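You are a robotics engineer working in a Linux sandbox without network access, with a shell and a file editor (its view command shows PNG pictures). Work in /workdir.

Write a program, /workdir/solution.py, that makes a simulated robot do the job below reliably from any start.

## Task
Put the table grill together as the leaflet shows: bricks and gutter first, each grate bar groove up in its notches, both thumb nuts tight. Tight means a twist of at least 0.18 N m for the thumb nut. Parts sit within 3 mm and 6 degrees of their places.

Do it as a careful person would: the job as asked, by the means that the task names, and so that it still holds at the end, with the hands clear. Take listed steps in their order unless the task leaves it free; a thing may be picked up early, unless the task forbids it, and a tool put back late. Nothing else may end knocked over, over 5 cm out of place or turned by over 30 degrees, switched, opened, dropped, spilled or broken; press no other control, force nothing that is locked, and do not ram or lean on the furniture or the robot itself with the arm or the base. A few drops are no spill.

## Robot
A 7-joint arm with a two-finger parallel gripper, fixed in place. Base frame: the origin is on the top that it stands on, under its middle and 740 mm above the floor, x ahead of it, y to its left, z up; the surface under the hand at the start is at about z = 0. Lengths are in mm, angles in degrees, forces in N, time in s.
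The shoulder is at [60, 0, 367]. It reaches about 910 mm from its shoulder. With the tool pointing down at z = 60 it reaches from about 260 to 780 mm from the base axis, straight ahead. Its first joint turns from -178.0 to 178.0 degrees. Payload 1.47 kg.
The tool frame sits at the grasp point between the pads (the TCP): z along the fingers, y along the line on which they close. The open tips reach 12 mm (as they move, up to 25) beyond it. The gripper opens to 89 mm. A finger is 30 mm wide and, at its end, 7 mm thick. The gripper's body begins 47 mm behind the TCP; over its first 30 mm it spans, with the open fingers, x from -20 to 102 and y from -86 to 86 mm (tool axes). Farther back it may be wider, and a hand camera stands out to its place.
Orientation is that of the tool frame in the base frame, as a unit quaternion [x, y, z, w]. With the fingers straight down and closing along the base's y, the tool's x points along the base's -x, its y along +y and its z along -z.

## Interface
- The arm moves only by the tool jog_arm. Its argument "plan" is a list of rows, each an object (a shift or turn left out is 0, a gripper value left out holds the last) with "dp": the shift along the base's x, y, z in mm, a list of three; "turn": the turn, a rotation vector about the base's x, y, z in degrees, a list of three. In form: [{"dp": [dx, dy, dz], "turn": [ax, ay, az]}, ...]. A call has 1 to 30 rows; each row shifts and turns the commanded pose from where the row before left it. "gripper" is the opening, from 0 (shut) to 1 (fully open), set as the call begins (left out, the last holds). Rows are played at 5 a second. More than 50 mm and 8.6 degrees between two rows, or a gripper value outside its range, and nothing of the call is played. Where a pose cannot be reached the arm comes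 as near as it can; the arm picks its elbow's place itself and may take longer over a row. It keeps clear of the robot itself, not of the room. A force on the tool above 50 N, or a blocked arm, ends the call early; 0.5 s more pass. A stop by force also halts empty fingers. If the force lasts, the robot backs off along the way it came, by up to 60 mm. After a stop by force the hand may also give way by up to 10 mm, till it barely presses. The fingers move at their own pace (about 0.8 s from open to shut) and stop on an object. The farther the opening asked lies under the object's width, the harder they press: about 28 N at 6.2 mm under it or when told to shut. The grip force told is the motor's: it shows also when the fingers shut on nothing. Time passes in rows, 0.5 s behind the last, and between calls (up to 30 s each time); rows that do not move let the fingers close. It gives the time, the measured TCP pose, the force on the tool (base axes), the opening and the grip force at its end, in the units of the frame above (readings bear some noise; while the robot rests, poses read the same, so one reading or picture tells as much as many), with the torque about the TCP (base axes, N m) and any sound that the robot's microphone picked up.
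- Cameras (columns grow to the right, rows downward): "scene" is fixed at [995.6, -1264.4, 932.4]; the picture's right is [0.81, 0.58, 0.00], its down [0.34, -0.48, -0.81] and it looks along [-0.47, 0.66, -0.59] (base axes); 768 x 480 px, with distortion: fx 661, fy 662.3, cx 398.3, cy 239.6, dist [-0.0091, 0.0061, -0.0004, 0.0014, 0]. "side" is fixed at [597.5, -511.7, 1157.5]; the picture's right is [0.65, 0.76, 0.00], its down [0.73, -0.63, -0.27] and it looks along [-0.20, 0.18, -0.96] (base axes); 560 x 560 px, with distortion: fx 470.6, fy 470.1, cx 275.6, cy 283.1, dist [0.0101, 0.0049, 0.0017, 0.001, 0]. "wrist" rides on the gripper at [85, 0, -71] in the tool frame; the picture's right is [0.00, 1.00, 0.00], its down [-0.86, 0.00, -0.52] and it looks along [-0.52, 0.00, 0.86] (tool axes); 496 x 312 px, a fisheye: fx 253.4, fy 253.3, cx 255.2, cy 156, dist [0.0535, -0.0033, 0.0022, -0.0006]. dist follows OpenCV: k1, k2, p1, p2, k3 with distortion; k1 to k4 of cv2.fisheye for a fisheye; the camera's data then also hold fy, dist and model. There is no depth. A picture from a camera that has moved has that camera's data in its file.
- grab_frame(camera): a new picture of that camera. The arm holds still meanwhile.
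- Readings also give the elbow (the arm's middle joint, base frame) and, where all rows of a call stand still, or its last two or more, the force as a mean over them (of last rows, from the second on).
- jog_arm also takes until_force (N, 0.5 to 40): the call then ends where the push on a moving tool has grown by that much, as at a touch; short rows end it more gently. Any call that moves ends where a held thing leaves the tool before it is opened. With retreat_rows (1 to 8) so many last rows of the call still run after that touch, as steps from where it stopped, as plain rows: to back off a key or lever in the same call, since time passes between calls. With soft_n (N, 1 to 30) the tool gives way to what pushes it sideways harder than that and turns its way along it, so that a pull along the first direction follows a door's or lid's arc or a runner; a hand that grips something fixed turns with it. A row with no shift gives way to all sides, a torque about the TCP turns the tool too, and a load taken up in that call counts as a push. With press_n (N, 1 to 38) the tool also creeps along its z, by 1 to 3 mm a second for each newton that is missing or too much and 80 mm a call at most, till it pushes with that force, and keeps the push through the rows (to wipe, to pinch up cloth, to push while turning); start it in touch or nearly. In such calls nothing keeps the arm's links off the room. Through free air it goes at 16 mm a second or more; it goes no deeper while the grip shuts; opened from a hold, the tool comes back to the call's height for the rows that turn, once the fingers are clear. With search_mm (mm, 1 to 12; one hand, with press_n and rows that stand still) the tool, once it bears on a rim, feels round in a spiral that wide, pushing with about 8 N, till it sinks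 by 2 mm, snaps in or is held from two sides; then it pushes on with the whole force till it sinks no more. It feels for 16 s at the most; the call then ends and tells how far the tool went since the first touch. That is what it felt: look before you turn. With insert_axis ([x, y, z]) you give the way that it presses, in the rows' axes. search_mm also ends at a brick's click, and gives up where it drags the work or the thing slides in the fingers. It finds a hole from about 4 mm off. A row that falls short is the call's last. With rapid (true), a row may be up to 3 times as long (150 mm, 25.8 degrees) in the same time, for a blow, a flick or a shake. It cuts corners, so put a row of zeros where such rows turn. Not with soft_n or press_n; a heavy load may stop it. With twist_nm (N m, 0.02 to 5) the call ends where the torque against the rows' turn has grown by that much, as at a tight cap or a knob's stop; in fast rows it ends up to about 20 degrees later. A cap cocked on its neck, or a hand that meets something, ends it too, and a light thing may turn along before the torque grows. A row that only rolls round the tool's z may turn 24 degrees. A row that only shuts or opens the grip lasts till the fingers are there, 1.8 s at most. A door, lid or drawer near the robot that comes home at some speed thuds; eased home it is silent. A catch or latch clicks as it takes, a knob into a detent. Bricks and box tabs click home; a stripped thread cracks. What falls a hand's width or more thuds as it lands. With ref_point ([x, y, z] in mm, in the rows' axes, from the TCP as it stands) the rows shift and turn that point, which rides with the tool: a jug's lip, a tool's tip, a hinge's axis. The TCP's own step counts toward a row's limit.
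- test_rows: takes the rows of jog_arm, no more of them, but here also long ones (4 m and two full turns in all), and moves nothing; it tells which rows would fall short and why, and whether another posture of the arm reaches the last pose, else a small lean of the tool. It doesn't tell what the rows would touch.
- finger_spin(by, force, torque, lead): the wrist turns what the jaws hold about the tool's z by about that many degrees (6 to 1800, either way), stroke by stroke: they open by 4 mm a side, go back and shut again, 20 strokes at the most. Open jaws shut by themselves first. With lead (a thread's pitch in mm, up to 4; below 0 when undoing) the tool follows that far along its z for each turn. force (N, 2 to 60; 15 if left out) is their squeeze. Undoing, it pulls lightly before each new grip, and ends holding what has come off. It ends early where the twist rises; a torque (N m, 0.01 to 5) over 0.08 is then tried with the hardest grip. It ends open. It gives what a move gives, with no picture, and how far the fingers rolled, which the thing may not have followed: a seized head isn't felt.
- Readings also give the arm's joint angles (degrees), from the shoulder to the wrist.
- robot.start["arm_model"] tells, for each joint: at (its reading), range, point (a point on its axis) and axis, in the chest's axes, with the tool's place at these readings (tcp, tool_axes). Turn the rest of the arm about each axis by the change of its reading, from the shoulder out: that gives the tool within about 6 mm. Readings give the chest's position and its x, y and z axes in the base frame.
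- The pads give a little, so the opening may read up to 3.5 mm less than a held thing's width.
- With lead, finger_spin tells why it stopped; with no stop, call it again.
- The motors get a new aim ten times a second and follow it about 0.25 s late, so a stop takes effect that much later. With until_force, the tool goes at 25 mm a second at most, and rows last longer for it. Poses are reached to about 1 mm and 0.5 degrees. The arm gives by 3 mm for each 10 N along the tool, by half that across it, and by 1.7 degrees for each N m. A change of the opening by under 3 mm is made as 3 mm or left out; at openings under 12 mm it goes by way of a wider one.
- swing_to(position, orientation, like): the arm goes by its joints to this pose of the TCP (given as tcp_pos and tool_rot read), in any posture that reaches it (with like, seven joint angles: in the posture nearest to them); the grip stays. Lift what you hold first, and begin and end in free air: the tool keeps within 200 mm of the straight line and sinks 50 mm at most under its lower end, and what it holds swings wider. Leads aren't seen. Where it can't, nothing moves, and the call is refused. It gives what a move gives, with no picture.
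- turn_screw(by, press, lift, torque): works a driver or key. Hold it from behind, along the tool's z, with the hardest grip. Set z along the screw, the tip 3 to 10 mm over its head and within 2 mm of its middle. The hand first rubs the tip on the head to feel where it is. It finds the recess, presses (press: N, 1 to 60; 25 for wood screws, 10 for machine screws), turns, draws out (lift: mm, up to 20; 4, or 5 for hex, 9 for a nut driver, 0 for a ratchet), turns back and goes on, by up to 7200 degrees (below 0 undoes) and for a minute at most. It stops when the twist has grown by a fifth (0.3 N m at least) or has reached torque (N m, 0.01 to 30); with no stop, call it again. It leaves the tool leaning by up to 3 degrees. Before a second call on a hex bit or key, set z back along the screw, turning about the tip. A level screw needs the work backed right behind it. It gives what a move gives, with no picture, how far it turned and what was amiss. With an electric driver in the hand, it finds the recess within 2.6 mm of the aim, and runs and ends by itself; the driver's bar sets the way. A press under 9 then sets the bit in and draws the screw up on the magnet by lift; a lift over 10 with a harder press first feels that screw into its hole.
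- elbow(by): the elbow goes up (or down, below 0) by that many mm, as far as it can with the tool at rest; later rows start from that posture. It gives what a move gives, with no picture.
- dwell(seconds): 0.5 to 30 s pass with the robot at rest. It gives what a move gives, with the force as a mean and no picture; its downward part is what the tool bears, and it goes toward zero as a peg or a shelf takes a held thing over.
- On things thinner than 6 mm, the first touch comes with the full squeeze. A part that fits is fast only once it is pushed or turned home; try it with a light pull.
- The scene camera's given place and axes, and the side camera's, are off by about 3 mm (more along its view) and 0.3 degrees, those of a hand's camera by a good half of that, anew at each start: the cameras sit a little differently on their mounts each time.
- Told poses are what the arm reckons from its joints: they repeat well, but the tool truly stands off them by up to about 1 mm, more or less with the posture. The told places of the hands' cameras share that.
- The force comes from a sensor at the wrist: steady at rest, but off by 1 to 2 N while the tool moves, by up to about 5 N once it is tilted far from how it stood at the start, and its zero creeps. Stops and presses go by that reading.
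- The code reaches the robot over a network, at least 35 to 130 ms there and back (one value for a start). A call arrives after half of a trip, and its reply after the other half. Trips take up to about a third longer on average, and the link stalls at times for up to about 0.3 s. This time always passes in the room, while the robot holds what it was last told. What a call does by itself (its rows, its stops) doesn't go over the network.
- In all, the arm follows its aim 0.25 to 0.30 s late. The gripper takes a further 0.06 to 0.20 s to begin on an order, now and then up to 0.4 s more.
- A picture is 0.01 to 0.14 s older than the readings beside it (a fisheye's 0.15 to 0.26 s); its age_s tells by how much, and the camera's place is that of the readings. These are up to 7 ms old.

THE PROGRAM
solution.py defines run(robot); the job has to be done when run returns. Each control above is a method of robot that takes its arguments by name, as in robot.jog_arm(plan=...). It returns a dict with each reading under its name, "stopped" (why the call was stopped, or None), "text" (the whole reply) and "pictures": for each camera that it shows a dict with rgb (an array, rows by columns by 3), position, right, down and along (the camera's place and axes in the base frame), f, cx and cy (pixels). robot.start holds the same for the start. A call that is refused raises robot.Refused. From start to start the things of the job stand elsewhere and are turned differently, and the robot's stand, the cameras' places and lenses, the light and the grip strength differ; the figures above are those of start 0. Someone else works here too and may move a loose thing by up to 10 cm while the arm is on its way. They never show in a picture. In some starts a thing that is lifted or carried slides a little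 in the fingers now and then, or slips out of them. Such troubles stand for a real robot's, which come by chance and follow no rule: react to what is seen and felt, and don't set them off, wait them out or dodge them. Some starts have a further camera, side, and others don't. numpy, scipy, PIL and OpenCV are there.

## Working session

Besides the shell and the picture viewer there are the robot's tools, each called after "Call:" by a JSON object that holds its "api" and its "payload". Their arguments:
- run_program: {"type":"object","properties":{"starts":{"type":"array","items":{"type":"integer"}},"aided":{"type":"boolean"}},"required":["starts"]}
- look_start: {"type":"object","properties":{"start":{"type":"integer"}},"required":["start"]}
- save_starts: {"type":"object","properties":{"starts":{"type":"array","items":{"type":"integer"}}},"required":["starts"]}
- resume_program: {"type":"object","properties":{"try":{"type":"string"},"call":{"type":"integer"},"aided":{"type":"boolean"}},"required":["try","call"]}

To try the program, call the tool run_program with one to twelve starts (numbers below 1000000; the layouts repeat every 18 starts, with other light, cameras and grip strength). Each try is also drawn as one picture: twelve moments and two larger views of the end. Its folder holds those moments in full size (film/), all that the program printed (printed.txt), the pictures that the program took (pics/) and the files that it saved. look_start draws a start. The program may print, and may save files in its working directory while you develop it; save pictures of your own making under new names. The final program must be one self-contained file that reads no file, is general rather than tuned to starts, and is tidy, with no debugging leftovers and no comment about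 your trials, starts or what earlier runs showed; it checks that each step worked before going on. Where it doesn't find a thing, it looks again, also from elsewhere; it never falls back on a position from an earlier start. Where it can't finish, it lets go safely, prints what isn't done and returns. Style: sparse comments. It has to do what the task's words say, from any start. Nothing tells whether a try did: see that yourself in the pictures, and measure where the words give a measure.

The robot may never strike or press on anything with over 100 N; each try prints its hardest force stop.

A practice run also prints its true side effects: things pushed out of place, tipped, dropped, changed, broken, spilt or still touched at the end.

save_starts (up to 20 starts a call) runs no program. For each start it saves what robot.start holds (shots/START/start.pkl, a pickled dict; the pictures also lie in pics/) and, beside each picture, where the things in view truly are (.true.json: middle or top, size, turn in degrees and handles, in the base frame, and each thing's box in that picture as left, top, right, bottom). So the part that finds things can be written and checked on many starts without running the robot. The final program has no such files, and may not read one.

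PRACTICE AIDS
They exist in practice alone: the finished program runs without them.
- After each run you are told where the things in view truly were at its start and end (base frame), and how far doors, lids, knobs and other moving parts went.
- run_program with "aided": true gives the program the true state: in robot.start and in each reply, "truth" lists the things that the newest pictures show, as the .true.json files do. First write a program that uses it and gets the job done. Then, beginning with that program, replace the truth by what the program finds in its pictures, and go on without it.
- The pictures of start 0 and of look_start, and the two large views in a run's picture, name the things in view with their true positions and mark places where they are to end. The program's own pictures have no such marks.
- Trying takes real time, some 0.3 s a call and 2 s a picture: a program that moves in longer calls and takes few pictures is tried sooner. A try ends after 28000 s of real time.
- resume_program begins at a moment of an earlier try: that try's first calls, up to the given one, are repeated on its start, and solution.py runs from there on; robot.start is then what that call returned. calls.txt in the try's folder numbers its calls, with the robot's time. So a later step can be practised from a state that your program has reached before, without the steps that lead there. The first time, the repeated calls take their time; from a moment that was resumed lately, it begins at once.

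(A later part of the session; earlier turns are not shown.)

View /workdir/v/a.png

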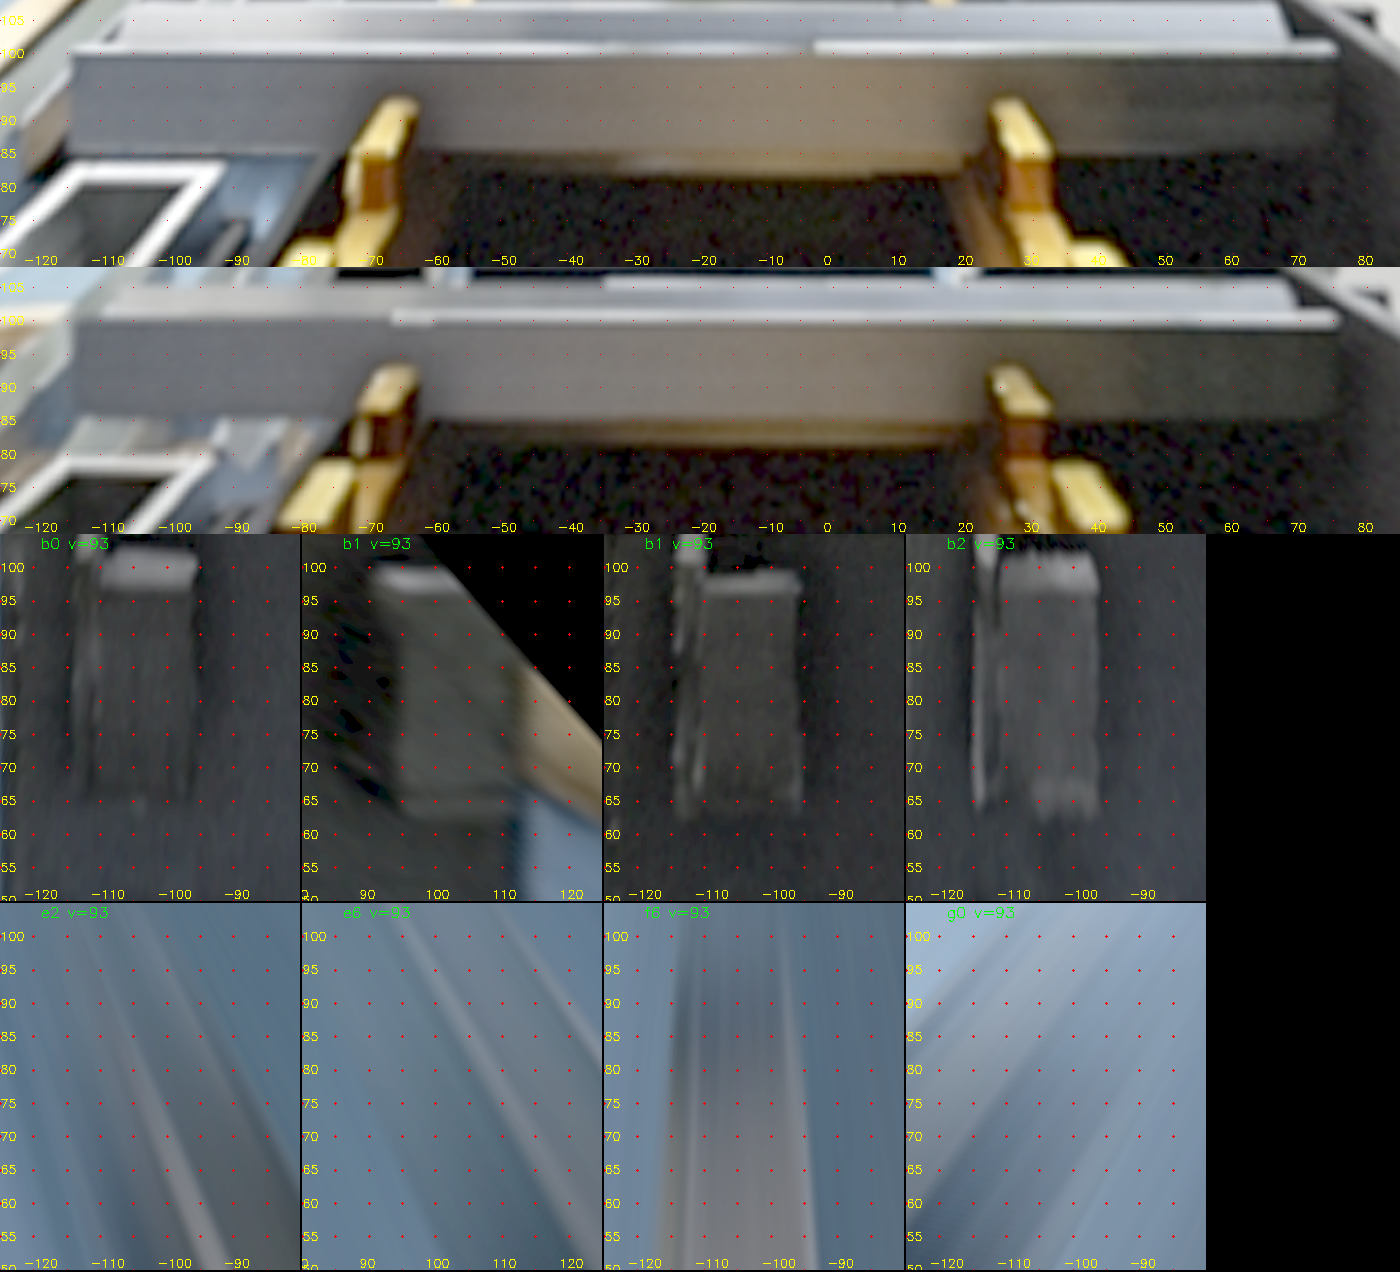

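```bash
cd /workdir && ls && cat src/a_geometry.py src/b_models.py
```

```text
ba.py
base.py
boxF.pkl
boxfit.pkl
boxfit_old.pkl
cal.pkl
dbox.py
dev.py
dimfit.py
geo.py
he0.npy
mk.sh
mkx.sh
mont.py
pics
rect.py
runs
shots
solution.py
src
start0
sv.py
t.py
t2.py
up.py
v
"""Assembles the table grill, guided by the wrist camera and the wrist's force sensor."""
import functools
import itertools
from dataclasses import dataclass
from typing import Callable

import cv2
import numpy as np
from scipy.spatial.transform import Rotation

inv = np.linalg.inv
norm = np.linalg.norm


class Trouble(Exception):
    """A step cannot be done."""


# Poses are 4 x 4 matrices, in mm and degrees.

def rigid(position, rotation):
    pose = np.eye(4)
    pose[:3, :3], pose[:3, 3] = rotation, position
    return pose


def frame(x=0.0, y=0.0, z=0.0, yaw=0.0, pitch=0.0, roll=0.0):
    return rigid((x, y, z), Rotation.from_euler("ZYX", (yaw, pitch, roll), degrees=True).as_matrix())


def downward(x, y, z, yaw, pitch=0.0, roll=0.0):
    """Tool pose with its camera side toward yaw; pitch swings the fingers to that side."""
    return frame(x, y, z, yaw, roll=180) @ frame(pitch=pitch, roll=roll)


def from_vector(vector):
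    return rigid(vector[:3], Rotation.from_rotvec(vector[3:6], degrees=True).as_matrix())


def to_vector(pose):
    return np.r_[pose[:3, 3], Rotation.from_matrix(pose[:3, :3]).as_rotvec(degrees=True)]


def difference(start, end):
    """Shift and turn from one pose to another, along the base's axes."""
    return to_vector(rigid(end[:3, 3] - start[:3, 3], end[:3, :3] @ start[:3, :3].T))


def apply(pose, points):
    return np.asarray(points, float) @ pose[:3, :3].T + pose[:3, 3]


def raised(pose, height):
    return frame(z=height) @ pose


def heading(pose):
    return np.degrees(np.arctan2(pose[1, 0], pose[0, 0]))


def wrap(angle):
    return (angle + 180) % 360 - 180


def cuboids(*rows, mirror=""):
    """Cuboids from rows (x0, x1, y0, y1, z0, z1), with their mirror images in the named axes."""
    boxes = np.array(rows, float).reshape(-1, 3, 2)
    for axis in map("xyz".index, mirror):
        images = boxes.copy()
        images[:, axis] = -boxes[:, axis, ::-1]
        boxes = np.unique(np.vstack([boxes, images]), axis=0)
    return boxes


def distance(points, boxes):
    """Signed distance of each point from a union of cuboids."""
    out = np.abs(points[:, None] - boxes.mean(2)) - np.diff(boxes)[..., 0] / 2
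    return (norm(np.maximum(out, 0), axis=2) + np.minimum(out.max(2), 0)).min(1)


def blocked(points, eye, boxes):
    """Which points are hidden from the eye by the cuboids."""
    rays = eye - points
    rays[np.abs(rays) < 1e-6] = 1e-6
    cuts = (boxes + (0.06, -0.06) - points[:, None, :, None]) / rays[:, None, :, None]
    enter, leave = cuts.min(3).max(2), cuts.max(3).min(2)
    return ((leave > enter) & (leave > 0) & (enter < 1)).any(1)


def line(start, end, step=2.5):
    """Rows of (point, direction) along a straight edge."""
    start, span = np.array(start, float), np.subtract(end, start)
    count = max(2, round(norm(span) / step))
    points = start + span * (np.arange(count)[:, None] + 0.5) / count
    return np.c_[points, np.tile(span / norm(span), (count, 1))]


def circle(x, z, radius, count):
    angles = np.linspace(0, 2 * np.pi, count, endpoint=False)
    cos, sin, zero = np.cos(angles), np.sin(angles), np.zeros(count)
    return np.c_[x + radius * cos, radius * sin, z + zero, -sin, cos, zero]


def outline(boxes, step=2.5):
    """Rows of (point, direction) along the convex edges of a union of cuboids."""
    rows = []
    for box, axis, (i, j) in itertools.product(boxes, range(3), itertools.product((0, 1), repeat=2)):
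        if box[axis, 1] - box[axis, 0] < 5:
            continue
        b, c = (axis + 1) % 3, (axis + 2) % 3
        ends = np.zeros((2, 3))
        ends[:, axis], ends[:, b], ends[:, c] = box[axis], box[b, i], box[c, j]
        edge = line(*ends, step)
        around = [p * np.eye(3)[b] + q * np.eye(3)[c] for p in (-0.1, 0.1) for q in (-0.1, 0.1)]
        filled = sum(distance(edge[:, :3] + shift, boxes) < 0 for shift in around)
        rows.append(edge[filled == 1])
    return np.vstack(rows)


class Shape:
    """A solid of cuboids and the edges that pictures show of it; `core` is what hides those."""

    def __init__(self, solid, edges=None, core=None):
        self.solid = solid
        self.core = solid if core is None else core
        self.edges = edges
        self.footprint = (self.core if self.core.any() else solid) * [[1], [1], [0]] + [[0, 0], [0, 0], [-99, 99]]
        self.skin = outline(solid, 5)[:, :3]
        self.bounds = np.stack([solid[:, :, 0].min(0), solid[:, :, 1].max(0)], 1)[None]

    def cover(self):
        """Points that lie within the shape as seen from above, and points just around it."""
        x, y = np.meshgrid(*(np.arange(low - 10, high + 10.1, 2) for low, high in self.bounds[0, :2]))
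        points = np.c_[x.ravel(), y.ravel(), np.zeros(x.size)]
        depth = distance(points, self.footprint)
        return points[depth < -0.9], points[(depth > 3.9) & (depth < 10)]


def gap(shape, pose, other, other_pose, limit=15.0):
    """Distance between two shapes, up to the limit."""
    least = limit
    for a, b, between in ((shape, other, inv(other_pose) @ pose), (other, shape, inv(pose) @ other_pose)):
        points = apply(between, a.skin)
        points = points[distance(points, b.bounds) < limit]
        if len(points):
            least = min(least, distance(points, b.solid).min())
    return least


FULL_OPENING = 88.8
STRAIGHTEST_ELBOW = 35
CAMERA_PLACE = (85, 0, -71)


def tips(opening):
    """How far the finger tips stand beyond the TCP."""
    return np.sqrt(55 ** 2 - (opening / 2 - 9) ** 2) - 29.9


@functools.cache
def hand(opening):
    y, z = opening / 2, tips(opening)
    fingers = cuboids((-15.5, 15.5, y, y + 7, z - 38, z), (-8.5, 8.5, y, y + 13.5, z - 38, z - 8),
                      (-15, 15, y + 1, y + 18, z - 53, z - 38), (-14.5, 14.5, y / 2, y + 33, z - 68, z - 50),
                      (-7, 7, y + 26, y + 53, z - 90, z - 62), (-24, 33, -53, 53, -110, -47), mirror="y")
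    rest = cuboids((-58, -30, -18, 18, -122, -80), (66, 114, -16, 16, -102, -64), (-40, 66, -45, 45, -180, -100))
    return Shape(np.vstack([fingers, rest]), core=fingers + (-1.5, 1.5))


def firebox():
    """x runs from ear to ear and y toward the back wall; the origin is on the table."""
    body = cuboids((126.3, 130, -85, 85, 26, 78), (126.3, 130, -85, -69, 78, 100), (126.3, 130, -61, 21, 78, 100),
                   (126.3, 130, 29, 85, 78, 100), (-126.3, 126.3, 81, 85, 26, 100), (-126.3, 126.3, -85, -81, 26, 74),
                   (-126.3, 126.3, -81, 81, 26, 29.5), (130, 178, -50, 50, 73, 76),
                   (-120.5, 120.5, 28.2, 30.7, 29.5, 35), (-120.5, 120.5, -30.7, -28.2, 29.5, 35),
                   (38.3, 40.9, -28.2, 28.2, 29.5, 35), (118, 120.5, -28.2, 28.2, 29.5, 35),
                   (100, 124, -132.8, -85, 43, 46), (121.2, 124, -130, -101.8, 46, 58),
                   (100, 124, -132.8, -130, 46, 58), (100, 124, -101.8, -99, 46, 58),
                   (96.5, 111.2, 90, 92.5, 56, 94), (111.2, 114.4, 85, 92.5, 56, 99), mirror="x")
    pegs = cuboids((161, 167, -3, 3, 76, 116), (161.5, 166.5, 32.5, 37.5, 76, 89), mirror="xy")
    return Shape(np.vstack([body, pegs]), outline(body, 4))


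def rail():
    teeth = [(x - 6, x + 6, -3, 3, 20, 29) for x in (0, 30, 60, 90)]
    solid = cuboids((-125, 125, -3, 3, 0, 14), (-135, 135, -3, 3, 14, 20), (114, 135, -3, 3, 20, 29), *teeth,
                    mirror="x")
    return Shape(solid, outline(solid))


def block(length, width, height):
    solid = cuboids((-length / 2, length / 2, -width / 2, width / 2, 0, height))
    return Shape(solid, outline(solid))


def handle():
    shape = block(110, 24, 24)
    shape.edges = np.vstack([shape.edges] + [circle(x, 24, 3.65, 10) for x in (-35, 0, 35)])
    return shape


def nut():
    solid = cuboids((-13, 13, -5, 5, 0, 16), (-5, 5, -13, 13, 0, 16), (-10.5, 10.5, -10.5, 10.5, 0, 16))
    return Shape(solid, np.vstack([circle(0, 16, 13, 32), circle(0, 16, 3.5, 12)]), core=cuboids((0, 0, 0, 0, 0, 0)))


def gutter():
    solid = cuboids((-120, 120, -13, 13, 0, 1.5), (-120, 120, 10.5, 13, 0, 22), (117.5, 120, -13, 13, 0, 22),
                    mirror="xy")
    hull = block(240, 26, 22)
    return Shape(solid, hull.edges, core=hull.solid)


def shield():
    solid = cuboids((-110, 110, -1.5, 1.5, 0, 78), (-110, 110, -3, 3, 78, 88))
    return Shape(solid, outline(solid))


def bar():
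    return block(190, 16, 15)


def ramp(value, low, high):
    return np.clip((value - low) / (high - low), 0, 1)


def creamy(red, green, blue):
    return ramp((green - blue) / (green + blue), 0.02, 0.06)


def golden(red, green, blue):
    return ramp((green - blue) / (green + blue), 0.1, 0.2)


def reddish(red, green, blue):
    return ramp((red - green) / (red + green), 0.02, 0.07) * ramp((red - blue) / (red + blue), 0, 0.04)


def dark(red, green, blue):
    return 1 - blue / 255


def silvery(red, green, blue):
    return ramp(np.abs((red - blue) / (red + blue) + 0.02), 0.11, 0.05) * ramp(red, 40, 200)


class Grip:
    """The tool's pose in a part's frame, such that the shut finger tips meet at a given point."""

    def __init__(self, width, spare, tip, yaw=0, pitch=0, roll=0, cost=0):
        self.pose = downward(*tip, yaw, pitch, roll) @ frame(z=-tips(width))
        self.width, self.opening, self.release, self.cost = width, width + spare, width + min(spare, 7), cost


@dataclass(eq=False)
class Kind:
    """A sort of part. Its frame is at the middle of its underside, with x along its length."""

    name: str
    shape: Shape
    levels: tuple  # heights of the edges to search for
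    colour: Callable
    score: float  # what the search's score and the share of matching edges have to reach together
    rest: float  # height at which it waits
    seats: list  # poses in the firebox's frame
    entry: float  # it can catch from this far above its seat
    grips: list
    turns: tuple = (0, 180)


@dataclass(eq=False)
class Part:
    kind: Kind
    pose: np.ndarray
    seat: np.ndarray = None


FIREBOX = firebox()
BASE_PLATE = Shape(cuboids((-140, 137, -140, 140, 68, 103)))
RACK = Shape(cuboids((-88, 88, -25, 25, -6, 14)))

BRICK = Kind("firebrick", block(74, 54, 22), (22,), creamy, 1.9, 0,
             [frame(x, 0, 29.5) for x in (0, -79.4, 79.4)], 5.5,
             [Grip(54, spare, (0, 0, height), cost=(12 - spare + height - 10) / 4)
              for spare in (12, 7) for height in (10, 14.5)])
GUTTER = Kind("fat gutter", gutter(), (22,), silvery, 1.8, 0, [frame(0, -116, 46)], 12,
              [Grip(2.5, 10.5, (35, side * 11.75, 9), roll=roll, cost=abs(roll) / 3)
               for side in (-1, 1) for roll in (0, -5, 5)])
RAIL = Kind("notched rail", rail(), (29, 20), golden, 1.3, 6, [frame(0, y, 64) for y in (-65, 25)], 22,
            [Grip(72, 8, (0, 0, 21.4), yaw=90)])
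BAR = Kind("grate bar", bar(), (15,), silvery, 1.4, 13, [frame(x, -20, 84, 90) for x in range(-105, 106, 30)], 15,
           [Grip(16, 10, (x, 0, height), pitch=pitch, cost=pitch / 5)
            for x, height, pitch in ((15, 8.5, 0), (0, 10, 15), (0, 12.5, 30))])
SHIELD = Kind("wind shield", shield(), (88,), silvery, 1.75, 6, [frame(0, 87.5, 59)], 41, [Grip(6, 14, (30, 0, 70))])
HANDLE = Kind("handle", handle(), (24,), reddish, 1.8, 0, [frame(x, 0, 76, 90) for x in (-164, 164)], 40,
              [Grip(24, spare, (0, 0, 9), cost=(14 - spare) / 4) for spare in (14, 7)])
NUT = Kind("thumb nut", nut(), (16,), creamy, 2.1, 0, [frame(x, 0, 100) for x in (-164, 164)], 16,
           [Grip(26, spare, (0, 0, 4), cost=(12 - spare) / 4) for spare in (12, 7)], tuple(range(0, 360, 30)))
LEAFLET_ORDER = (BRICK, GUTTER, RAIL, BAR, SHIELD, HANDLE, NUT)
```

```bash
cd /workdir && cat src/c_arm.py src/d_vision.py
```

```text
class Arm:
    """The robot's motions. `pose` is where the tool is, `aim` where it was sent."""

    def __init__(self, robot):
        self.robot = robot
        self.model = {key: np.array(value) for key, value in robot.start["arm_model"].items()}
        self.chest = np.array(robot.start["chest position"])
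        self.read(robot.start)
        self.aim = self.pose

    def read(self, reply):
        self.pose = rigid(reply["tcp_pos"], Rotation.from_quat(reply["tool_rot"]).as_matrix())
        self.width = reply["gripper_width"]
        self.force = np.array(reply["ft_force"])
        self.torque = np.array(reply["wrist_torque"])
        self.joints = np.array(reply["joint angles"])
        self.stopped = reply["stopped"]
        self.text = reply["text"]

    def forward(self, joints):
        """Tool pose and Jacobian (per radian) at these joint angles."""
        model, chain, axes, points = self.model, frame(*self.chest), [], []
        for axis, point, turn in zip(model["axis"], model["point"], np.radians(joints - model["at"])):
            axes.append(chain[:3, :3] @ axis)
            points.append(apply(chain, point))
            rotation = cv2.Rodrigues(axis * turn)[0]
            chain = chain @ rigid(point - rotation @ point, rotation)
        pose = chain @ rigid(model["tcp"], model["tool_axes"].T)
        return pose, np.c_[np.cross(axes, pose[:3, 3] - points), axes].T

    def posture(self, pose):
        """Joint angles, elbow up and well inside their ranges, that reach the pose; else None."""
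        bearing = np.degrees(np.arctan2(pose[1, 3], pose[0, 3] - self.model["point"][0, 0]))
        joints = np.array([bearing, 15, 0, 115, 0, 50, wrap(bearing - heading(pose))])
        low, high = (self.model["range"] + (4, -4)).T
        low[3] = STRAIGHTEST_ELBOW
        weight = np.array([1, 1, 1, 200, 200, 200])
        for _ in range(30):
            reached, jacobian = self.forward(joints)
            error = difference(reached, pose)
            if np.abs(error).max() < 0.2:
                return joints
            error[3:] = np.radians(error[3:])
            system = np.vstack([jacobian * weight[:, None], np.diag([5, 5, 60, 5, 15, 5, 5])])
            step = np.degrees(np.linalg.lstsq(system, np.r_[error * weight, np.zeros(7)], rcond=None)[0])
            joints = np.clip(joints + step * min(1, 25 / np.abs(step).max()), low, high)
        return None

    def swing(self, pose):
        joints = self.posture(pose)
        if joints is None:
            raise Trouble("a pose is out of reach")
        self.read(self.robot.swing_to(position=pose[:3, 3].tolist(), like=joints.tolist(),
                                      orientation=Rotation.from_matrix(pose[:3, :3]).as_quat().tolist()))
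        self.aim = self.pose if self.stopped else pose
        if self.stopped:
            raise Trouble(f"the arm was stopped on its way: {self.stopped}")

    def move(self, *poses, step=30.0, settle=0, opening=None, **options):
        """Goes straight through the poses. False if the move was stopped short."""
        rows = []
        for pose in poses:
            change = difference(self.aim, pose)
            count = int(np.ceil(max(norm(change[:3]) / step, norm(change[3:]) / 6, 1) - 1e-6))
            rows += [{"dp": (change[:3] / count).tolist(), "turn": (change[3:] / count).tolist()}] * count
            self.aim = pose
        rows += [{"dp": [0, 0, 0]}] * settle
        if opening is not None:
            options["gripper"] = min(1.0, opening / FULL_OPENING)
        for first in range(0, len(rows), 30):
            self.read(self.robot.jog_arm(plan=rows[first:first + 30], **options))
            if self.stopped:
                self.aim = self.pose
                return False
        return True

    def grip(self, opening):
        self.move(settle=3, opening=opening)

    def picture(self):
        return self.robot.grab_frame(camera="wrist")["pictures"]["wrist"]


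class View:
    """A wrist picture. `camera` is the camera's pose, with the mount's correction."""

    def __init__(self, picture, tool, opening, correction):
        self.tool, self.hand = tool, hand(round(opening))
        self.image = (255 * (picture["rgb"] / 255) ** 0.7).astype(np.float32)
        self.focus, self.middle = np.array([picture["f"], picture["fy"]]), np.array([picture["cx"], picture["cy"]])
        self.bend = np.r_[picture["dist"][::-1], 1]
        axes = Rotation.from_matrix(np.c_[picture["right"], picture["down"], picture["along"]]).as_matrix()
        self.told = rigid(apply(tool, CAMERA_PLACE), axes)
        self.camera = self.told @ correction

    def project(self, points):
        local = apply(inv(self.camera), points)
        radius = np.hypot(local[..., :1], local[..., 1:2]) + 1e-9
        angle = np.arctan2(radius, local[..., 2:])
        return local[..., :2] / radius * angle * np.polyval(self.bend, angle ** 2) * self.focus + self.middle

    def sample(self, image, pixels, method=cv2.INTER_LINEAR):
        return cv2.remap(image, pixels.astype(np.float32), None, method)

    def shows(self, points, things):
        """Which points lie in the picture, with neither the hand nor these (shape, pose) before them."""
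        pixels = self.project(points)
        seen = ((pixels > 4) & (pixels < np.array(self.image.shape[1::-1]) - 5)).all(1)
        for shape, pose in [(self.hand, self.tool), *things]:
            local, eye = apply(inv(pose), points), apply(inv(pose), self.camera[:3, 3])
            near = np.flatnonzero(seen & blocked(local, eye, shape.bounds + (-2, 2)))
            seen[near] = ~blocked(local[near], eye, shape.core)
        return seen

    def clear(self):
        """The part of the picture that the fingers leave free."""
        mask = np.ones(self.image.shape[:2], np.float32)
        for box in self.hand.core:
            corners = self.project(apply(self.tool, list(itertools.product(*box))))
            cv2.fillConvexPoly(mask, cv2.convexHull(corners.round().astype(np.int32)), 0)
        return mask

    def traces(self, shape, pose, things, reach):
        """The visible edge points of a shape and how the picture changes across them."""
        points, along = apply(pose, shape.edges[:, :3]), shape.edges[:, 3:] @ pose[:3, :3].T
        pixels = self.project(points)
        tangent = self.project(points + along) - pixels
        length = norm(tangent, axis=1)
        seen = self.shows(points, [(shape, pose), *things]) & (length * norm(points - self.camera[:3, 3], axis=1) > 90)
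        if seen.sum() < 6:
            return None
        points, pixels, tangent = points[seen], pixels[seen], tangent[seen] / length[seen, None]
        normal = tangent[:, ::-1] * (-1, 1)
        offsets = np.arange(-reach - 1, reach + 1.1, 0.25)
        across = pixels[:, None] + offsets[:, None] * normal[:, None]
        profile = sum(self.sample(self.image, across + k * tangent[:, None], cv2.INTER_CUBIC) for k in (-1.2, 0, 1.2))
        slope = (profile[:, 4:] - profile[:, :-4]) / 3
        gain = np.stack([((self.project(points + step) - pixels) * normal).sum(1) for step in np.eye(3) / 10], 1) * 10
        return Traces(points, gain, offsets[2:-2], slope)


@dataclass
class Traces:
    points: np.ndarray
    gain: np.ndarray
    offsets: np.ndarray
    slope: np.ndarray

    def jacobian(self, pose):
        """Pixels across each edge for each mm and degree along the axes of the pose."""
        gain, points = self.gain @ pose[:3, :3], apply(inv(pose), self.points)
        return np.c_[gain, np.radians(np.cross(points, gain))]

    def nearest(self, reach):
        """Offset and weight of the best edge near each point. Bright areas spread a little in pictures."""
        strength, rows = norm(self.slope, axis=2), np.arange(len(self.slope))
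        inner, offsets = strength[:, 1:-1], self.offsets[1:-1]
        merit = inner * (inner >= strength[:, :-2]) * (inner > strength[:, 2:]) * np.exp(-0.5 * (offsets / reach) ** 2)
        best = merit.argmax(1) + 1
        before, peak, after = (strength[rows, best + k] for k in (-1, 0, 1))
        offset = self.offsets[best] + 0.125 * (before - after) / np.minimum(before - 2 * peak + after, -1e-6)
        offset += 0.3 * np.sign(self.slope[rows, best].sum(1))
        return offset, (merit.max(1) > 0) * (peak > 7) * np.minimum(peak / 25, 1) ** 2


def refine(view, shape, pose, spread, things=(), axes=np.eye(4)):
    """Fits a shape's pose to the edges in the view.

    `spread` tells how far it may shift and turn along `axes`, which are given in the shape's own frame.
    Returns the pose and the share of its edge points that lie on edges of the picture.
    """
    change, prior, share = np.zeros(6), np.diag(1 / (np.array(spread) + 1e-4) ** 2), 0
    for reach in (3, 2.5, 2, 1.5, 1.2, 1.2):
        moved = pose @ axes @ from_vector(change)
        traces = view.traces(shape, moved @ inv(axes), things, reach)
        if not traces:
            return pose, 0
        jacobian, (offset, weight) = traces.jacobian(moved), traces.nearest(reach)
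        step = np.zeros(6)
        for _ in range(3):
            trust = weight / (1 + ((offset - jacobian @ step) / (0.4 * reach)) ** 2)
            step = np.linalg.solve(jacobian.T * trust @ jacobian + prior, jacobian.T @ (trust * offset) - prior @ change)
        change += step
        share = np.mean((weight > 0.2) & (np.abs(offset - jacobian @ step) < 1))
    return pose @ axes @ from_vector(change) @ inv(axes), share


def calibrate(views, shape, pose):
    """Fits the correction of the camera's mount along with the pose of a shape that lies on the table."""
    spread = np.r_[10, 10, 0.3, 0.05, 0.05, 5, 2.5, 2.5, 2.5, 0.2, 0.2, 0.2]
    change, prior = np.zeros(12), np.diag(1 / spread ** 2)
    for reach in (5, 4, 3, 3, 2.5, 2, 1.5, 1.2, 1.2, 1.2):
        moved, rows = pose @ from_vector(change[:6]), []
        for view in views:
            view.camera = view.told @ from_vector(change[6:])
            traces = view.traces(shape, moved, (), reach)
            if traces:
                rows.append(np.c_[traces.jacobian(moved), -traces.jacobian(view.camera), *traces.nearest(reach)])
        jacobian, offset, weight = np.split(np.vstack(rows), (12, 13), axis=1)
        weighted = jacobian * weight / (1 + (offset / (0.4 * reach)) ** 2)
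        change += np.linalg.solve(weighted.T @ jacobian + prior, weighted.T @ offset[:, 0] - prior @ change)
    return from_vector(change[6:]), pose @ from_vector(change[:6])


CELL = 2.0


def plan_view(view, centre, height, cells, colour):
    """The picture as a map of a level plane: two layers of edge direction and one of the colour's match."""
    steps = np.arange(-2 * cells[0], 2 * cells[0] + 1) * CELL / 2, np.arange(-2 * cells[1], 2 * cells[1] + 1) * CELL / 2
    x, y = np.meshgrid(*steps)
    pixels = view.project(np.dstack([x + centre[0], y + centre[1], np.full_like(x, height)]))
    image, seen = cv2.GaussianBlur(view.sample(view.image, pixels), None, 1), view.sample(view.clear, pixels)
    dx, dy = (cv2.Sobel(image, -1, *order) / 8 for order in ((1, 0), (0, 1)))
    cos, sin, energy = (dy * dy - dx * dx).sum(2), -2 * (dx * dy).sum(2), (dx * dx + dy * dy).sum(2)
    layers = np.dstack([cos / (energy + 30), sin / (energy + 30), colour(*cv2.split(image + 1))])
    layers *= cv2.erode(seen, np.ones((7, 7)))[..., None]
    return cv2.GaussianBlur(layers.astype(np.float32), None, 1)[::2, ::2]


def stencil(shape, height, yaw, cells, tinted):
    """What plan_view shows of a shape's edges at one height, and of its top."""
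    def mark(points, layer, values):
        spots = (apply(frame(yaw=yaw), points)[:, :2] / CELL + cells).round().astype(int)
        np.add.at(layers[..., layer], (spots[:, 1], spots[:, 0]), values)

    layers = np.zeros((2 * cells[1] + 1, 2 * cells[0] + 1, 3), np.float32)
    edges = shape.edges[(np.abs(shape.edges[:, 2] - height) < 3) & (shape.edges[:, 5] == 0)]
    twice = 2 * (np.arctan2(edges[:, 4], edges[:, 3]) + np.radians(yaw))
    lengthwise = np.abs(edges[:, 3]) > 0.7
    weights = np.where(lengthwise, lengthwise.sum(), (~lengthwise).sum()) ** -0.6
    mark(edges[:, :3], 0, np.cos(twice) * weights / weights.sum())
    mark(edges[:, :3], 1, np.sin(twice) * weights / weights.sum())
    if tinted:
        inside, around = shape.cover
        mark(inside, 2, 1 / len(inside))
        mark(around, 2, -1 / len(around))
    return layers


def search(view, shape, heights, colour, least, guess, reach, swing):
    """Scores and level poses within reach (mm) and swing (degrees) of a guess where the view shows the shape, best first."""
    radius = norm(np.abs(shape.bounds[0, :2]).max(1))
    turns = int(swing * np.radians(radius) / (1.5 * CELL) + 0.5)
    yaws = heading(guess) + (np.linspace(-swing, swing, 2 * turns + 1) if turns else np.zeros(1))
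    corners = np.vstack([apply(frame(yaw=yaw), list(itertools.product(*shape.bounds[0]))) for yaw in yaws])
    cells = (corners.max(0)[:2] / CELL).astype(int) + 8
    margin = (np.broadcast_to(reach, 2) / CELL).astype(int)
    scores = 0
    for index, height in enumerate(heights):
        plan = plan_view(view, guess[:2, 3], guess[2, 3] + height, cells + margin, colour)
        scores += np.array([cv2.matchTemplate(plan, stencil(shape, height, yaw, cells, index == 0), cv2.TM_CCORR)
                            for yaw in yaws]) / len(heights)
    best, found = scores.max(0), []
    x, y = np.meshgrid(*(np.arange(-count, count + 1) * CELL for count in margin))
    spots = np.dstack([x, y, 0 * x]) + guess[:3, 3]
    while len(found) < 12 and best.max() > least:
        row, column = np.unravel_index(best.argmax(), best.shape)
        pose = frame(*spots[row, column], yaws[scores[:, row, column].argmax()])
        found.append((best.max(), pose))
        best[(np.abs(apply(inv(pose), spots)[..., :2]) < np.diff(shape.bounds[0, :2]).T - 1).all(2)] = -1
    return found
```

```bash
cd /workdir && cat src/e_job.py; cat src/t_debug.py; cat mk.sh mkx.sh
```

```text
CARRY_HEIGHT = 130
FIRST_LOOKS = ((290, -330, 0), (420, -120, 0), (250, -520, -90))
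# Camera places (x and y from the firebox, yaw, pitch) and what tends to lie there.
LOOKOUTS = (
    ((260, -90, 0, 20), (BRICK, NUT)),
    ((260, 190, 0, 20), (NUT, HANDLE, BRICK)),
    ((175, 290, 0, 10), (SHIELD, GUTTER, RAIL, HANDLE)),
    ((80, -340, -90, 20), (BAR,)),
    ((260, 290, 0, 20), LEAFLET_ORDER),
    ((150, 230, 0, 10), LEAFLET_ORDER),
    ((170, 0, 0, 10), LEAFLET_ORDER),
    ((170, -300, -90, 20), LEAFLET_ORDER),
    ((0, -340, -90, 20), LEAFLET_ORDER),
)


@dataclass
class Plan:
    """How to move a part: by which grip, and by how much its two frames are turned."""

    grip: Grip
    take: np.ndarray
    give: np.ndarray


class Job:
    def __init__(self, robot):
        self.arm = Arm(robot)
        self.correction = np.eye(4)
        self.box = None
        self.parts = []
        self.racks = []
        self.area = None

    def things(self, *but):
        """The known (shape, pose) on the table."""
        return [(FIREBOX, self.box)] + [(part.kind.shape, part.pose) for part in self.parts if part not in but]

    def loose(self, kind):
        return [part for part in self.parts if part.kind is kind and part.seat is None]

    def missing(self, kind):
        return len(kind.seats) - sum(part.kind is kind for part in self.parts)

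    def look(self, pose=None):
        if pose is not None:
            self.arm.swing(pose)
        self.arm.move(settle=2)
        return View(self.arm.picture(), self.arm.pose, self.arm.width, self.correction)

    # Finding things

    def find_firebox(self):
        for swing, (x, y, yaw) in itertools.product((30, 180), FIRST_LOOKS):
            view = self.look(downward(x, y, 250, yaw))
            for _, pose in search(view, FIREBOX, (100, 76, 35), dark, 0.25, frame(x, y, 0, 90), 120, swing)[:1]:
                turned = [downward(*(pose[:2, 3] + 35 * np.array(shift)), 250, yaw)
                          for shift, yaw in (((1, -1), 90), ((1, 1), -90), ((1, 0), 180))]
                views = [view] + [self.look(tool) for tool in turned]
                correction, self.box = calibrate(views, FIREBOX, pose)
                if all(refine(each, FIREBOX, self.box, (1, 1, 0, 0, 0, 0.5))[1] > 0.5 for each in views):
                    self.correction = correction
                    return
        raise Trouble("the firebox was not found")

    def notice(self, view, kind, guess, reach, swing):
        """Notes the loose parts of a kind that the view shows around a guess, and returns them."""
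        seen, swing = [], 0 if kind is NUT else swing
        for score, pose in search(view, kind.shape, kind.levels, kind.colour, kind.score - 1, guess, reach, swing):
            known = [part for part in self.loose(kind) if gap(kind.shape, pose, kind.shape, part.pose) < 0.5]
            others = self.things(*known)
            pose, share = refine(view, kind.shape, pose, (4, 4, 0, 0, 0, 3 * (swing > 0)), others)
            if score + share < kind.score or set(known) & set(seen) or any(gap(kind.shape, pose, *other) < -1 for other in others):
                continue
            if known or self.missing(kind):
                seen.append(Part(kind, pose))
                self.parts = [part for part in self.parts if part not in known] + seen[-1:]
        return seen

    def survey(self, *kinds):
        for (x, y, yaw, pitch), likely in LOOKOUTS:
            wanted = [kind for kind in likely if kind in kinds and self.missing(kind)]
            if not wanted:
                continue
            camera = downward(*(self.box[:2, 3] + (x, y)), 305, yaw, pitch)
            view = self.look(camera @ inv(frame(*CAMERA_PLACE)))
            middle = apply(camera, (-150, 0, 250))
            for kind in wanted:
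                guess = frame(*middle[:2], kind.rest, 90 * (kind is BAR))
                self.notice(view, kind, guess, 230, 90 if kind in (BRICK, HANDLE) else 30)

    def track_box(self, view, *but):
        pose, share = refine(view, FIREBOX, self.box, (1, 1, 0, 0, 0, 0.4), self.things(*but)[1:])
        self.box = pose

    # Planning

    def room(self, tool, opening, part):
        """The cost of having the hand here, by how near it comes to things."""
        near = [thing for thing in self.things(part) + self.racks if norm(thing[1][:2, 3] - tool[:2, 3]) < 330]
        least = min([gap(hand(opening), tool, *thing, 5) for thing in near], default=5)
        return 5 - least + 4 * max(0, 1.5 - least)

    def overhang(self, tool, opening):
        """The cost of reaching out beyond the job's things, where furniture may stand."""
        points = apply(tool, hand(opening).skin[::8])
        return max(0, (self.area[:, 0] - points[:, :2]).max() - 50, (points[:, :2] - self.area[:, 1]).max() - 40) / 5

    def plan(self, part, seat):
        kind, options = part.kind, []
        for grip in kind.grips:
            takes, gives = [], []
            for turn in (frame(yaw=yaw) for yaw in kind.turns):
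                tool = part.pose @ turn @ grip.pose
                takes.append((self.room(tool, grip.opening, part) + self.overhang(tool, grip.opening), turn, tool))
                tool = self.box @ seat @ turn @ grip.pose
                gives.append((self.room(tool, grip.release, part) + self.blindness(tool), turn, tool))
            options += [(grip.cost + take[0] + give[0], Plan(grip, take[1], give[1]), take[2], give[2])
                        for take in takes for give in gives]
        least, best = np.inf, None
        for cost, plan, take, give in sorted(options, key=lambda option: option[0]):
            if cost >= least:
                break
            stations = (take, self.above(take, part.pose), self.above(give, self.box @ seat), give)
            postures = [self.arm.posture(station) for station in stations]
            if any(joints is None for joints in postures):
                continue
            for start, end in ((self.arm.joints, postures[1]), postures[1:3]):
                way = (self.arm.forward(joints)[0] for joints in np.linspace(start, end, 7)[1:-1])
                cost += abs(end[6] - start[6]) / 200 + max(self.overhang(tool, plan.grip.opening) for tool in way) / 2
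            if cost < least:
                least, best = cost, plan
        if best is None:
            raise Trouble(f"the {kind.name} is out of reach")
        return best

    def blindness(self, tool):
        """The cost of placing with the camera turned away from the firebox's middle."""
        return norm(apply(inv(self.box) @ tool, CAMERA_PLACE)[:2] * (1, 0.5)) / 100

    def above(self, tool, pose):
        """The tool's pose raised so far that the part at this pose is at carrying height."""
        height = CARRY_HEIGHT + 25 * any(part.kind is SHIELD and part.seat is not None for part in self.parts)
        return raised(tool, height - pose[2, 3])

    # Handling

    def approach(self, kind, seat):
        """Brings the hand over a loose part of the kind and finds it from there. Returns it and its plan."""
        for _ in range(6):
            if not self.loose(kind):
                self.survey(kind)
            if not self.loose(kind):
                break
            part = max(self.loose(kind), key=lambda each: norm(each.pose[:2, 3]))
            plan = self.plan(part, seat)
            before = part.pose @ plan.take
            tool = self.above(before @ plan.grip.pose, part.pose)
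            self.arm.move(opening=plan.grip.opening, settle=1)
            view = self.look(tool)
            self.parts.remove(part)
            for part in self.notice(view, kind, before, 30, 12)[:1]:
                if kind is NUT:
                    part.pose[:3, :3] = before[:3, :3]
                if norm(part.pose[:2, 3] - before[:2, 3]) < 10:
                    return part, Plan(plan.grip, np.eye(4), plan.give)
        raise Trouble(f"no {kind.name} was found")

    def pick(self, part, grip):
        """Takes the part and lifts it to carrying height. False if the fingers didn't get it."""
        arm, tool = self.arm, part.pose @ grip.pose
        high = self.above(tool, part.pose)
        arm.move(high, raised(tool, 30))
        reached = arm.move(tool, step=3, until_force=5)
        if reached:
            arm.grip(0)
        if not reached or abs(arm.width - grip.width) > 2:
            arm.grip(grip.opening)
            arm.move(high)
            return False
        shift = next(x for x in range(0, 200, 5) if gap(part.kind.shape, frame(x, 0, 60) @ part.pose, BASE_PLATE,
                                                         np.eye(4)) > 8)
        arm.move(raised(tool, 24), step=8)
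        arm.move(frame(shift, 0, 24) @ tool, frame(shift) @ high)
        return True

    def in_hand(self, view, part, held):
        """The part's pose in the tool's frame, or None if the view doesn't show it there."""
        spread = (0.3, 0.5, 1, 1.5, 0.5, 1) if part.kind is RAIL else (2, 0.3, 1, 0.4, 1.5, 0.4)
        pose, share = refine(view, part.kind.shape, view.tool @ held, spread, axes=inv(held))
        return inv(view.tool) @ pose if share > 0.3 else None

    def insert(self, part, plan, seat):
        """Sets the held part down in its seat. False if it is lost on the way."""
        arm, kind, held = self.arm, part.kind, inv(plan.grip.pose)
        for nudge in ((0, 0), (0, 0), (0.8, 0.8), (-0.8, -0.8), (0.8, -0.8), (-0.8, 0.8)):
            target = self.box @ seat @ plan.give
            view = self.look(self.above(target @ inv(held), target))
            held = self.in_hand(view, part, held)
            if held is None:
                return False
            part.pose = view.tool @ held
            self.track_box(view)
            target = self.box @ frame(*nudge) @ seat @ plan.give
            goal = target @ inv(held)
            arm.move(self.above(goal, target), raised(goal, kind.entry + 5))
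            arm.move(raised(goal, -3), step=2, until_force=3)
            part.pose = arm.pose @ held
            if arm.pose[2, 3] - goal[2, 3] < 2.5 or kind is NUT:
                return True
            arm.move(self.above(goal, target))
        raise Trouble(f"the {kind.name} does not go into its seat")

    def install(self, kind, seat):
        for _ in range(5):
            part, plan = self.approach(kind, seat)
            if not self.pick(part, plan.grip):
                continue
            if not self.insert(part, plan, seat):
                raise Trouble("lost")
            if kind is NUT:
                self.tighten(part, plan.grip)
            self.arm.grip(plan.grip.release)
            self.arm.move(self.above(self.arm.aim, part.pose))
            part.seat = seat
            view = self.look()
            part.pose, share = refine(view, kind.shape, part.pose, (2, 2, 1, 1, 1, 1), self.things(part))
            return
        raise Trouble(f"the {kind.name} could not be put in place")

    def prepare(self):
        self.find_firebox()
        self.survey(*LEAFLET_ORDER)
        self.racks = [(RACK, part.pose) for part in self.loose(RAIL) + self.loose(SHIELD)]
        points = np.vstack([apply(pose, shape.skin) for shape, pose in self.things()])
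        self.area = np.c_[points.min(0), points.max(0)][:2]


import pickle, time, os, traceback
np.set_printoptions(precision=2, suppress=True, linewidth=200)
LOG = open('log.txt', 'w'); VIEWS = []; NCALL = [0]; T0 = time.time()
def log(*a): print(*a, file=LOG, flush=True)
def v6(p): return to_vector(p)
class Proxy:
    def __init__(s, r): s.r = r; s.start = r.start; s.Refused = r.Refused
    def __getattr__(s, n):
        def call(**k):
            NCALL[0] += 1
            r = getattr(s.r, n)(**k)
            if n != 'grab_frame':
                o = {a: b for a, b in k.items() if a not in ('plan', 'like', 'orientation', 'position')}
                log(f"    #{NCALL[0]} t={r.get('t')} {n} {len(k.get('plan', ()))} {o} p={r['tcp_pos']} w={r['gripper_width']}/{r['gripper_force']} F={r['ft_force']} M={r['wrist_torque']}", (r['stopped'] or '')[:45],
                    *[l for l in r['text'].split('\n') if 'sound' in l.lower() or 'heard' in l.lower() or n == 'finger_spin' and ':' not in l[:18]])
            s.last = r
            return r
        return call
def spy(owner, name, fmt):
    f = owner[name] if isinstance(owner, dict) else getattr(owner, name)
    def g(*a, **k):
        r = f(*a, **k)
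        try: fmt(r, *a, **k)
        except Exception: log(traceback.format_exc())
        return r
    if isinstance(owner, dict): owner[name] = g
    else: setattr(owner, name, g)
def state(job):
    return dict(correction=job.correction, box=job.box, area=job.area, racks=[p for _, p in job.racks], model=job.arm.model, chest=job.arm.chest, aim=job.arm.aim,
                parts=[(LEAFLET_ORDER.index(p.kind), p.pose, p.seat) for p in job.parts])
def on_look(view, job, *a):
    view.n = NCALL[0]
    pickle.dump(dict(pic=job.arm.robot.last['pictures']['wrist'], pose=job.arm.pose, w=job.arm.width, state=state(job), truth=job.arm.robot.last.get('truth')), open(f'view{NCALL[0]:04d}.pkl', 'wb'))
    log(f'  LOOK {NCALL[0]}', 'aim error', difference(job.arm.aim, job.arm.pose))
spy(Job, 'look', on_look)
def shape_name(s): return next((k.name for k in LEAFLET_ORDER if k.shape is s), 'box')
def on_refine(r, view, shape, pose, spread, things=(), axes=np.eye(4)):
    log(f'  refine {shape_name(shape)} share {r[1]:.2f} change', v6(inv(pose @ axes) @ r[0] @ axes), 'at', r[0][:3, 3], '%.2f' % heading(r[0]))
    pickle.dump((view.n, shape_name(shape), pose, r[0]), open('fits.pkl', 'ab'))
spy(globals(), 'refine', on_refine)
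spy(globals(), 'search', lambda r, view, shape, *a: log('  search', shape_name(shape), np.array([x[0] for x in r])))
spy(Job, 'plan', lambda r, job, part, seat: log(f'  plan {part.kind.name} grip {part.kind.grips.index(r.grip)} take psi %.0f give psi %.0f' % (heading(part.pose @ r.take @ r.grip.pose), heading(job.box @ seat @ r.give @ r.grip.pose))))
spy(Job, 'insert', lambda r, job, part, plan, seat: log('  inserted', r, v6(inv(job.box @ seat @ plan.give) @ part.pose)))
def on_install(r, job, kind, seat):
    p = next(p for p in job.parts if p.seat is seat); d = inv(job.box @ seat) @ p.pose
    if abs(heading(d)) > 90: d = d @ frame(yaw=180)
    log(f'DONE {kind.name} call {NCALL[0]} real {time.time() - T0:.0f}', v6(d))
    pickle.dump(state(job), open(f'state{NCALL[0]:04d}.pkl', 'wb'))
spy(Job, 'install', on_install)
spy(Job, 'prepare', lambda r, job: (log('PREPARED call', NCALL[0], v6(job.correction), [job.missing(k) for k in LEAFLET_ORDER]), pickle.dump(state(job), open(f'state{NCALL[0]:04d}.pkl', 'wb'))))
def restore(robot, path):
    s = pickle.load(open(path, 'rb')); robot.start = dict(robot.start, arm_model=s['model']); robot.start['chest position'] = s['chest']
    NCALL[0] = int(path[-8:-4]); job = Job(robot); job.arm.aim = s['aim']
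    job.correction, job.box, job.area, job.racks = s['correction'], s['box'], s['area'], [(RACK, p) for p in s['racks']]
    job.parts = [Part(LEAFLET_ORDER[k], p, None if q is None else min(LEAFLET_ORDER[k].seats, key=lambda x: norm(x - q))) for k, p, q in s['parts']]
    return job
def run(robot):
    robot = Proxy(robot)
    try:
        if RESUME: job = restore(robot, RESUME)
        else: job = Job(robot); job.prepare()
        for kind in LEAFLET_ORDER[:UPTO]:
            for seat in kind.seats:
                if not any(p.seat is seat for p in job.parts): job.install(kind, seat)
    except Exception:
        log(traceback.format_exc()); print(traceback.format_exc()[-300:])
#!/bin/bash
# mk.sh upto [resume state]
cd /workdir; cat src/[a-g]_*.py src/t_debug.py > solution.py; echo "UPTO=$1; RESUME='$2'" >> solution.py; python -c "import ast;ast.parse(open('solution.py').read())"
#!/bin/bash
# mkx.sh experiment.py state
cd /workdir; cat src/[a-g]_*.py src/t_debug.py $1 > solution.py; echo "RESUME='$2'" >> solution.py; python -c "import ast;ast.parse(open('solution.py').read())"
```

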